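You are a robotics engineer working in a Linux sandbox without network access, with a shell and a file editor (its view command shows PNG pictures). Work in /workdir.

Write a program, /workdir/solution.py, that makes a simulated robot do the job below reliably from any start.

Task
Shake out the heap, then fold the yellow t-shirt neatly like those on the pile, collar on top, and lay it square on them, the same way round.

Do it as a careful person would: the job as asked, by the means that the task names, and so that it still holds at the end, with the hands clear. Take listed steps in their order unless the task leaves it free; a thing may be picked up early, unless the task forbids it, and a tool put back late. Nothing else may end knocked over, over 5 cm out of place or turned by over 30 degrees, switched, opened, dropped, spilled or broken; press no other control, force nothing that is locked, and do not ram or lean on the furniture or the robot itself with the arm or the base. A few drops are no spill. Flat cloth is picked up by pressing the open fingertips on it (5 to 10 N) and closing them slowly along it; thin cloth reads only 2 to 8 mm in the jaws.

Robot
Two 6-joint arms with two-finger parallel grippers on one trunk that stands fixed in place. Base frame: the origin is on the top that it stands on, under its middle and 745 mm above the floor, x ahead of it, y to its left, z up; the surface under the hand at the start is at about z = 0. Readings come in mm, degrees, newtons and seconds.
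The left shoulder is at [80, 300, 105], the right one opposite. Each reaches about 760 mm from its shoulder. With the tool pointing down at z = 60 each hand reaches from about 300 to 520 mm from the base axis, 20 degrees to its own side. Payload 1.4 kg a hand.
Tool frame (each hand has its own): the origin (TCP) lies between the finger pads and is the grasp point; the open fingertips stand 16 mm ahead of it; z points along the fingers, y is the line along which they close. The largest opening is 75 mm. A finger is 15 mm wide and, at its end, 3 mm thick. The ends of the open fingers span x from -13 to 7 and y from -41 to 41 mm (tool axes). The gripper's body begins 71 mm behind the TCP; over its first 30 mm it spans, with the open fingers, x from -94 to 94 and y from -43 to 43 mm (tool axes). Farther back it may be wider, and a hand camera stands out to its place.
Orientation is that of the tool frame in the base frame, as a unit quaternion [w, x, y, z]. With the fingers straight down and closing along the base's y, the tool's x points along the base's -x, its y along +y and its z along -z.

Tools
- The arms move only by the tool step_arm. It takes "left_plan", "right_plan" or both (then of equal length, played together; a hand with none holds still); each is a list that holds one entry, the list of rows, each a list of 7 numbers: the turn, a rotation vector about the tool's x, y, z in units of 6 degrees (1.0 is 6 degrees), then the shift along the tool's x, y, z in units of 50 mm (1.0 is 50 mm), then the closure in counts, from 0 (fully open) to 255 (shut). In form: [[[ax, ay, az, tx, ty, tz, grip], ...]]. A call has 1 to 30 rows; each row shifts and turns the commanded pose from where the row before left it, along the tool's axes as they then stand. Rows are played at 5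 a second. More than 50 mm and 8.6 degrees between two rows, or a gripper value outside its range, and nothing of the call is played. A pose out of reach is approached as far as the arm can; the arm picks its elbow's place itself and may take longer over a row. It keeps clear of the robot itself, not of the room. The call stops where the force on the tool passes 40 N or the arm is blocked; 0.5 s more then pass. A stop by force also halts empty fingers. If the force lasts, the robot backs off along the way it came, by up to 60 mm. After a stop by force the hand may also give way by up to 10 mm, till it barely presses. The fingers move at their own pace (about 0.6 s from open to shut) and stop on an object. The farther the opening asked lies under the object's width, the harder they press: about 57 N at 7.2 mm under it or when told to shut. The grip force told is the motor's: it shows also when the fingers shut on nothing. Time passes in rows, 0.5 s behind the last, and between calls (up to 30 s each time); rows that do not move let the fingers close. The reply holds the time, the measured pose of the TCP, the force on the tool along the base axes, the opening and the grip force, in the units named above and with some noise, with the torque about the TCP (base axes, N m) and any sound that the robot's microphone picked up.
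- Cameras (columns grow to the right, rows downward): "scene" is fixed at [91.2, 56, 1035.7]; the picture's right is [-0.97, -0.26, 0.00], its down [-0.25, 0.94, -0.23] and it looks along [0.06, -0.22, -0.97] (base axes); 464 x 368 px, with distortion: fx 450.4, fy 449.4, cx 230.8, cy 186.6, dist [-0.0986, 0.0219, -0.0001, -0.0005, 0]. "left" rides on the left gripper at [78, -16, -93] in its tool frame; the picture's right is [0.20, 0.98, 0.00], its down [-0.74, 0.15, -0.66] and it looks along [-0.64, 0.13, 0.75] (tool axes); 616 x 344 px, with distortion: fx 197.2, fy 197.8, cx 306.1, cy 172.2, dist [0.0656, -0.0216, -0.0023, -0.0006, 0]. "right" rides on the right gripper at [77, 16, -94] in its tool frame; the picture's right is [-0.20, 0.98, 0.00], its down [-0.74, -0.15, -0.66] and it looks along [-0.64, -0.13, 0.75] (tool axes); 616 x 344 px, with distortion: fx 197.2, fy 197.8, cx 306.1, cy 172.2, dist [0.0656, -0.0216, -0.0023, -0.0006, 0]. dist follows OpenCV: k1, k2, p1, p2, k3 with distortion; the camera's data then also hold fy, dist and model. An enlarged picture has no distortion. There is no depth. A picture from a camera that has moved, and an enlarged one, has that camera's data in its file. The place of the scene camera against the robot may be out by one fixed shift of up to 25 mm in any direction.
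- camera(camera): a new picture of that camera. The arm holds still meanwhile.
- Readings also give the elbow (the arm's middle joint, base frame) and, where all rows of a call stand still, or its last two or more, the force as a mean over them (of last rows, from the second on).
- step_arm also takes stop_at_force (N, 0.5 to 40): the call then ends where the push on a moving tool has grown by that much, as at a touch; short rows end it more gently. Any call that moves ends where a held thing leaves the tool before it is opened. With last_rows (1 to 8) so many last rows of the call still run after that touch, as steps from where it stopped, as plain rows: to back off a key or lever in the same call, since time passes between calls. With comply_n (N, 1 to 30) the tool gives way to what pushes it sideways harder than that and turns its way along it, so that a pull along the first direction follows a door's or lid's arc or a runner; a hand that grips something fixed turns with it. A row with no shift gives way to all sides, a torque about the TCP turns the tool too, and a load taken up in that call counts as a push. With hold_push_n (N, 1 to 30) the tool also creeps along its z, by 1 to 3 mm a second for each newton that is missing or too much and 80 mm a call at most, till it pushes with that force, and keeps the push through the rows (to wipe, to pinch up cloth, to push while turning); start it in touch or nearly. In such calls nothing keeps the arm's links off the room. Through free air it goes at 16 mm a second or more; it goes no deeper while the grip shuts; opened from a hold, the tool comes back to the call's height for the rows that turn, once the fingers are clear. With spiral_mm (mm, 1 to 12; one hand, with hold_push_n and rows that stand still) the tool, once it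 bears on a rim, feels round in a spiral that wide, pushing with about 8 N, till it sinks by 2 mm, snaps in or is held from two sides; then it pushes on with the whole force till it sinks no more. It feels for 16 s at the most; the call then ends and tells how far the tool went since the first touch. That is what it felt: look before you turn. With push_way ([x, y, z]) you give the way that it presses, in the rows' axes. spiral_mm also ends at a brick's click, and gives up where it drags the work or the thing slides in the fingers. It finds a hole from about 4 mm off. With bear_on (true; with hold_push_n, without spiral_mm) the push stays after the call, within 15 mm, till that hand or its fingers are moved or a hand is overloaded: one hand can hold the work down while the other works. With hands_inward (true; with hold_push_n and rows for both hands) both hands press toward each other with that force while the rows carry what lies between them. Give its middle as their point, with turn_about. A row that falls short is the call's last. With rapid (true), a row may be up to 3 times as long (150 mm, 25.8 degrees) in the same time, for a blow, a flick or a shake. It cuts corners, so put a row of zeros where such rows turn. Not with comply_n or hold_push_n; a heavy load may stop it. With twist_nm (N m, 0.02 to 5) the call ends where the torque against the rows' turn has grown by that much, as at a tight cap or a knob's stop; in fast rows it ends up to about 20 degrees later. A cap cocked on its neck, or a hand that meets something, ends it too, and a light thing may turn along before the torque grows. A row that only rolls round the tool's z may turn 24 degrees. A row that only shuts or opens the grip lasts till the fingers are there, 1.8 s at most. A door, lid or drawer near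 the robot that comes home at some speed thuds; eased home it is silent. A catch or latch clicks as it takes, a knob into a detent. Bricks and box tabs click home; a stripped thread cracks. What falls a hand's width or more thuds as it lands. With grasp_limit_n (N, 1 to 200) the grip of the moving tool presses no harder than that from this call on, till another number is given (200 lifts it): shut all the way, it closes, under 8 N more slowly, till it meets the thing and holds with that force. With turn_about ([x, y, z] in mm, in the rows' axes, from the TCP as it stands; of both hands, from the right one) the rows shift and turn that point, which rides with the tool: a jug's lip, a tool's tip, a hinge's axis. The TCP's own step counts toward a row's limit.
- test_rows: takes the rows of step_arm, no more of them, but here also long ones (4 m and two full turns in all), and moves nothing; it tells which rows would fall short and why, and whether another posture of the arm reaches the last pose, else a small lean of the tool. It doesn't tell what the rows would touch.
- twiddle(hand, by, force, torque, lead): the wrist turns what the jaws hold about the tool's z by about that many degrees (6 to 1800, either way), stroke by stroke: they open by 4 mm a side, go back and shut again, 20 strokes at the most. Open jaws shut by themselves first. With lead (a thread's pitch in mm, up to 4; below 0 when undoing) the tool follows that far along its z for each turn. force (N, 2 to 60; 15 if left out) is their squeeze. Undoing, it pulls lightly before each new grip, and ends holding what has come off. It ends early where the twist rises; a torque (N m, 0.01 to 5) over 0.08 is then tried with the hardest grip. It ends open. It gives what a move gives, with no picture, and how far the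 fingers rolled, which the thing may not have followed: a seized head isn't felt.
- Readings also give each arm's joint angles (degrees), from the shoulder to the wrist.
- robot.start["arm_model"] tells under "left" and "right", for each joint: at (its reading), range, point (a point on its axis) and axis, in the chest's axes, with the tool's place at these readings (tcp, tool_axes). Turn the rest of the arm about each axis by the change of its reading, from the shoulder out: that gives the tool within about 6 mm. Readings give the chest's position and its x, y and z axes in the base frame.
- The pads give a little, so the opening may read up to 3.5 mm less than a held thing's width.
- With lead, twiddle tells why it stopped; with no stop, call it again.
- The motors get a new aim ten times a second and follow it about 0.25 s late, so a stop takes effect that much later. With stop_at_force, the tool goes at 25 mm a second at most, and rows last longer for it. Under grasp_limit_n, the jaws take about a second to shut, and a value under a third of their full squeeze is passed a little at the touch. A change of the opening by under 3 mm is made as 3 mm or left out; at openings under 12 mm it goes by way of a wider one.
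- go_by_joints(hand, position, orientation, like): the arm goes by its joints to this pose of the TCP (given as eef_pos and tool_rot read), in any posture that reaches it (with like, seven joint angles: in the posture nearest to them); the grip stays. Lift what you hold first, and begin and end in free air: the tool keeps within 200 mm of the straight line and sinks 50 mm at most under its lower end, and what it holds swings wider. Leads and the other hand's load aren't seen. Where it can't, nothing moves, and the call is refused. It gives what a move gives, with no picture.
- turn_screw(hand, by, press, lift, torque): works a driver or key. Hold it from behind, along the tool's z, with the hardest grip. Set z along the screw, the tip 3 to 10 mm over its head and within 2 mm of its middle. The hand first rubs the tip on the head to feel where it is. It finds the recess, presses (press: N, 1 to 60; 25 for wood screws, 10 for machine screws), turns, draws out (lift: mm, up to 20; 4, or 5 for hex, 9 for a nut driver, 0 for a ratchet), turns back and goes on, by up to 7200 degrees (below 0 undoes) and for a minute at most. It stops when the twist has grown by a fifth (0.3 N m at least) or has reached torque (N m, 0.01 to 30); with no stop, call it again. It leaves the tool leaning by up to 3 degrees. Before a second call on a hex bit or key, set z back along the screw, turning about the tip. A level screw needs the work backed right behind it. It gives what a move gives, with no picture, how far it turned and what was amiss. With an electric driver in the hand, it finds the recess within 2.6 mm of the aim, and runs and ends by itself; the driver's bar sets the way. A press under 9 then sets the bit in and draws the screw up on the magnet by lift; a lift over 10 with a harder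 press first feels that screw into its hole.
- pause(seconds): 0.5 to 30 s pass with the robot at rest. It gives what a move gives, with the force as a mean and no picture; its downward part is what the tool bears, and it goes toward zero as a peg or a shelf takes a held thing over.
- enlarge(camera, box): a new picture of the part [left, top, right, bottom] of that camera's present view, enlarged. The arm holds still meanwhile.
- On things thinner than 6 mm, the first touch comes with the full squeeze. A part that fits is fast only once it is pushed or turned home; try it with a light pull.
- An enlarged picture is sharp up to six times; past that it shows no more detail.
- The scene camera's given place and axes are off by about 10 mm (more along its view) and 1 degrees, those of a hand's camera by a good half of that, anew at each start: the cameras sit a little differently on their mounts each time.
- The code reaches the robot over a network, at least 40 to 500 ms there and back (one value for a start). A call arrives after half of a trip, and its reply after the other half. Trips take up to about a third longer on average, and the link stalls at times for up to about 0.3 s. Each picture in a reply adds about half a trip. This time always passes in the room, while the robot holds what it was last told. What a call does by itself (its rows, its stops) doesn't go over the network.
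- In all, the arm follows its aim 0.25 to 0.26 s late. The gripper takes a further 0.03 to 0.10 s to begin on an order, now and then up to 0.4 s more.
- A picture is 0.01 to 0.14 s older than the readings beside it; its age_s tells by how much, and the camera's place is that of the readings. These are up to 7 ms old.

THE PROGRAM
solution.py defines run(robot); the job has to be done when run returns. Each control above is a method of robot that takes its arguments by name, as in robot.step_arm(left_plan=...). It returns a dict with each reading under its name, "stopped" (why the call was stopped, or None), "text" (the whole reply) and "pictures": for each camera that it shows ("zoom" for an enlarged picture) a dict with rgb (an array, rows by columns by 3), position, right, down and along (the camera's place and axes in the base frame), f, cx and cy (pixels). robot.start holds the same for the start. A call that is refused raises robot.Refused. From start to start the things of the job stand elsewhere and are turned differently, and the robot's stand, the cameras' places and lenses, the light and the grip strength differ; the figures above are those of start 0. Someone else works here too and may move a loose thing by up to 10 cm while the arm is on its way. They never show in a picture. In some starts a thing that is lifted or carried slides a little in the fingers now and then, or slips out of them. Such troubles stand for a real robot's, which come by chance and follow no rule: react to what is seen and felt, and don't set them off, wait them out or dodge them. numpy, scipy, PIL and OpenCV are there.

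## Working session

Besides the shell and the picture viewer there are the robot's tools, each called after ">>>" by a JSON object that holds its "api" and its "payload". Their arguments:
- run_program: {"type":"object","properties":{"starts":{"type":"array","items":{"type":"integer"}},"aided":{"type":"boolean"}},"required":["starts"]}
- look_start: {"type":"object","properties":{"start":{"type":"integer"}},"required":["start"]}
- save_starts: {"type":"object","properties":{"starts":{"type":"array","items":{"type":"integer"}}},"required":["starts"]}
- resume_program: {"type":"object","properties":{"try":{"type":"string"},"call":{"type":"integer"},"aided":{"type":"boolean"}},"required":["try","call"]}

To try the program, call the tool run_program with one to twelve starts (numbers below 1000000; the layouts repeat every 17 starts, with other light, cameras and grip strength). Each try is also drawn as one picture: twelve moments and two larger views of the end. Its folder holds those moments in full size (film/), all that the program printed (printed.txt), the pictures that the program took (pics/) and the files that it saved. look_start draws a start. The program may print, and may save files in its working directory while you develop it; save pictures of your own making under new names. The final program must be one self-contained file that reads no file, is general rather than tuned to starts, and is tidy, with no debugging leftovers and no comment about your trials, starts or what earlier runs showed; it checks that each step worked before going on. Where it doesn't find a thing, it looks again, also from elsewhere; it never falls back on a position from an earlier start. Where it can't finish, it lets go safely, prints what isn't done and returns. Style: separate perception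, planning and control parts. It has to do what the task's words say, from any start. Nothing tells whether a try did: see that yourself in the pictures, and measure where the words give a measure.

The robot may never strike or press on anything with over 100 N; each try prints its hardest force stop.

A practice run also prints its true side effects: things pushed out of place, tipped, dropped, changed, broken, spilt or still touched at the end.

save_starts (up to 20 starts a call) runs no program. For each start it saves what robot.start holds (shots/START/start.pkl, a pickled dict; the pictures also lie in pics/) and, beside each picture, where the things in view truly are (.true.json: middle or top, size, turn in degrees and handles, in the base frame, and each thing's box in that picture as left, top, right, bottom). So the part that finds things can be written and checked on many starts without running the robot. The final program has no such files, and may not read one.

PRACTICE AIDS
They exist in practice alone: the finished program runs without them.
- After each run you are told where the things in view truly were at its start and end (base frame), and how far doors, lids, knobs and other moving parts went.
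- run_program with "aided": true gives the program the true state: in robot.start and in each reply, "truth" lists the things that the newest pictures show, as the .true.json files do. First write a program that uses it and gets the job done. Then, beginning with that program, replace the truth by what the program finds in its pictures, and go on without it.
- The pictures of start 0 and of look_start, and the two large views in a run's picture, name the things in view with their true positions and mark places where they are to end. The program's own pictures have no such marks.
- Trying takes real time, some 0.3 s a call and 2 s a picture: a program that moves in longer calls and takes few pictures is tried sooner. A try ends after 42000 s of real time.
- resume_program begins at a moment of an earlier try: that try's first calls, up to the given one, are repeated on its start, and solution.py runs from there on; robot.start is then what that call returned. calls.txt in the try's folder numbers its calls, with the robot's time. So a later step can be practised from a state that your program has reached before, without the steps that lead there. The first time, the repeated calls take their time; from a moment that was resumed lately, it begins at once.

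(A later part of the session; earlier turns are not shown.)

View /workdir/tmp/a.png

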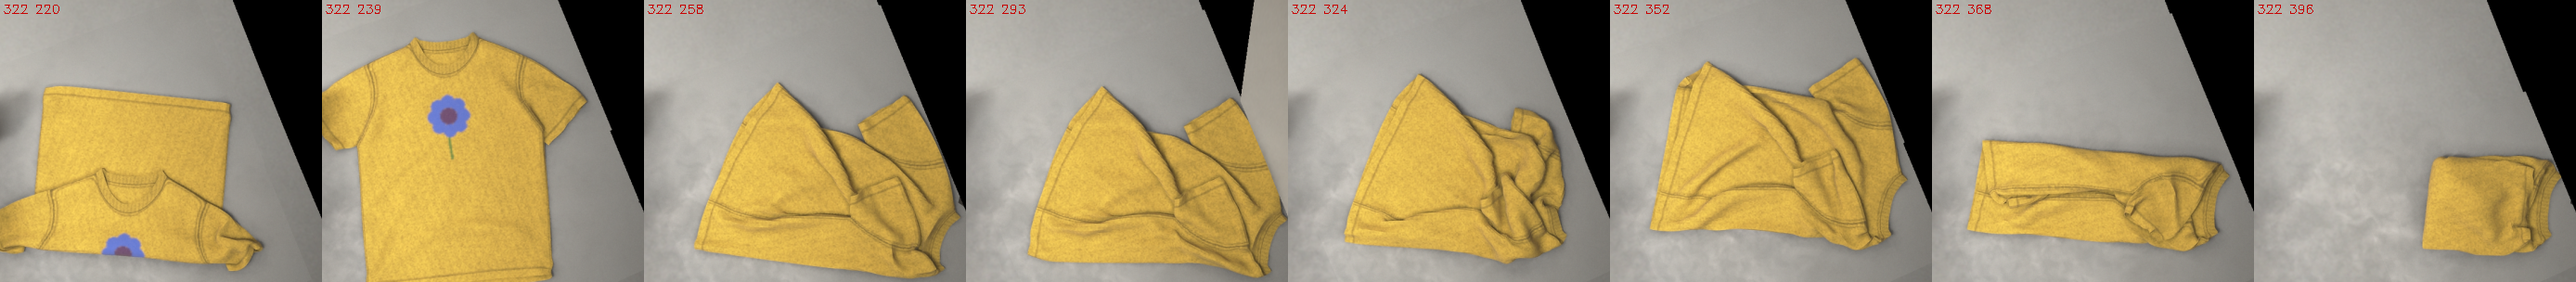

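View /workdir/runs/060_start322/film.png

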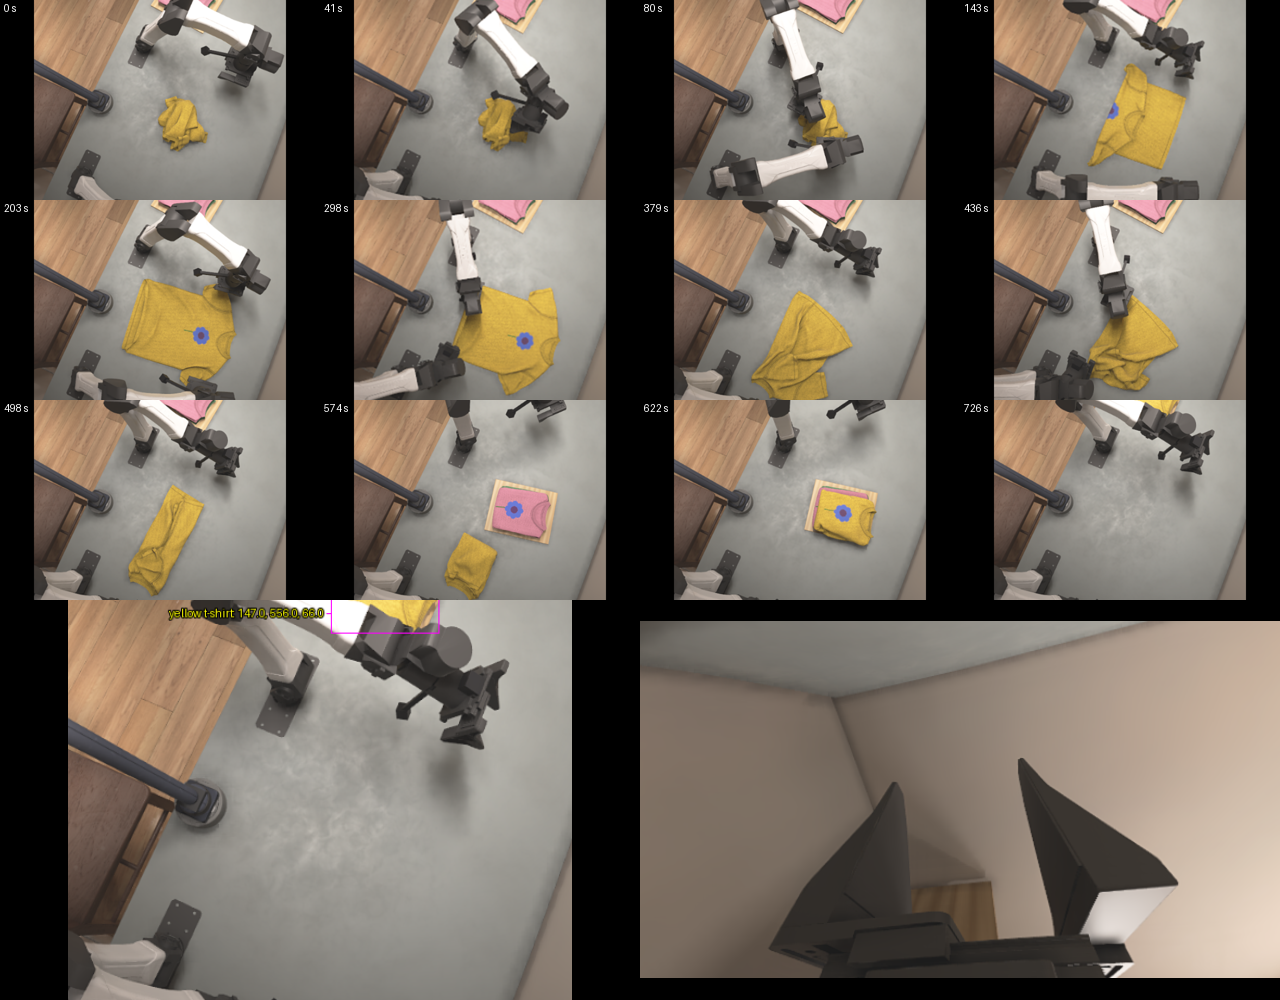

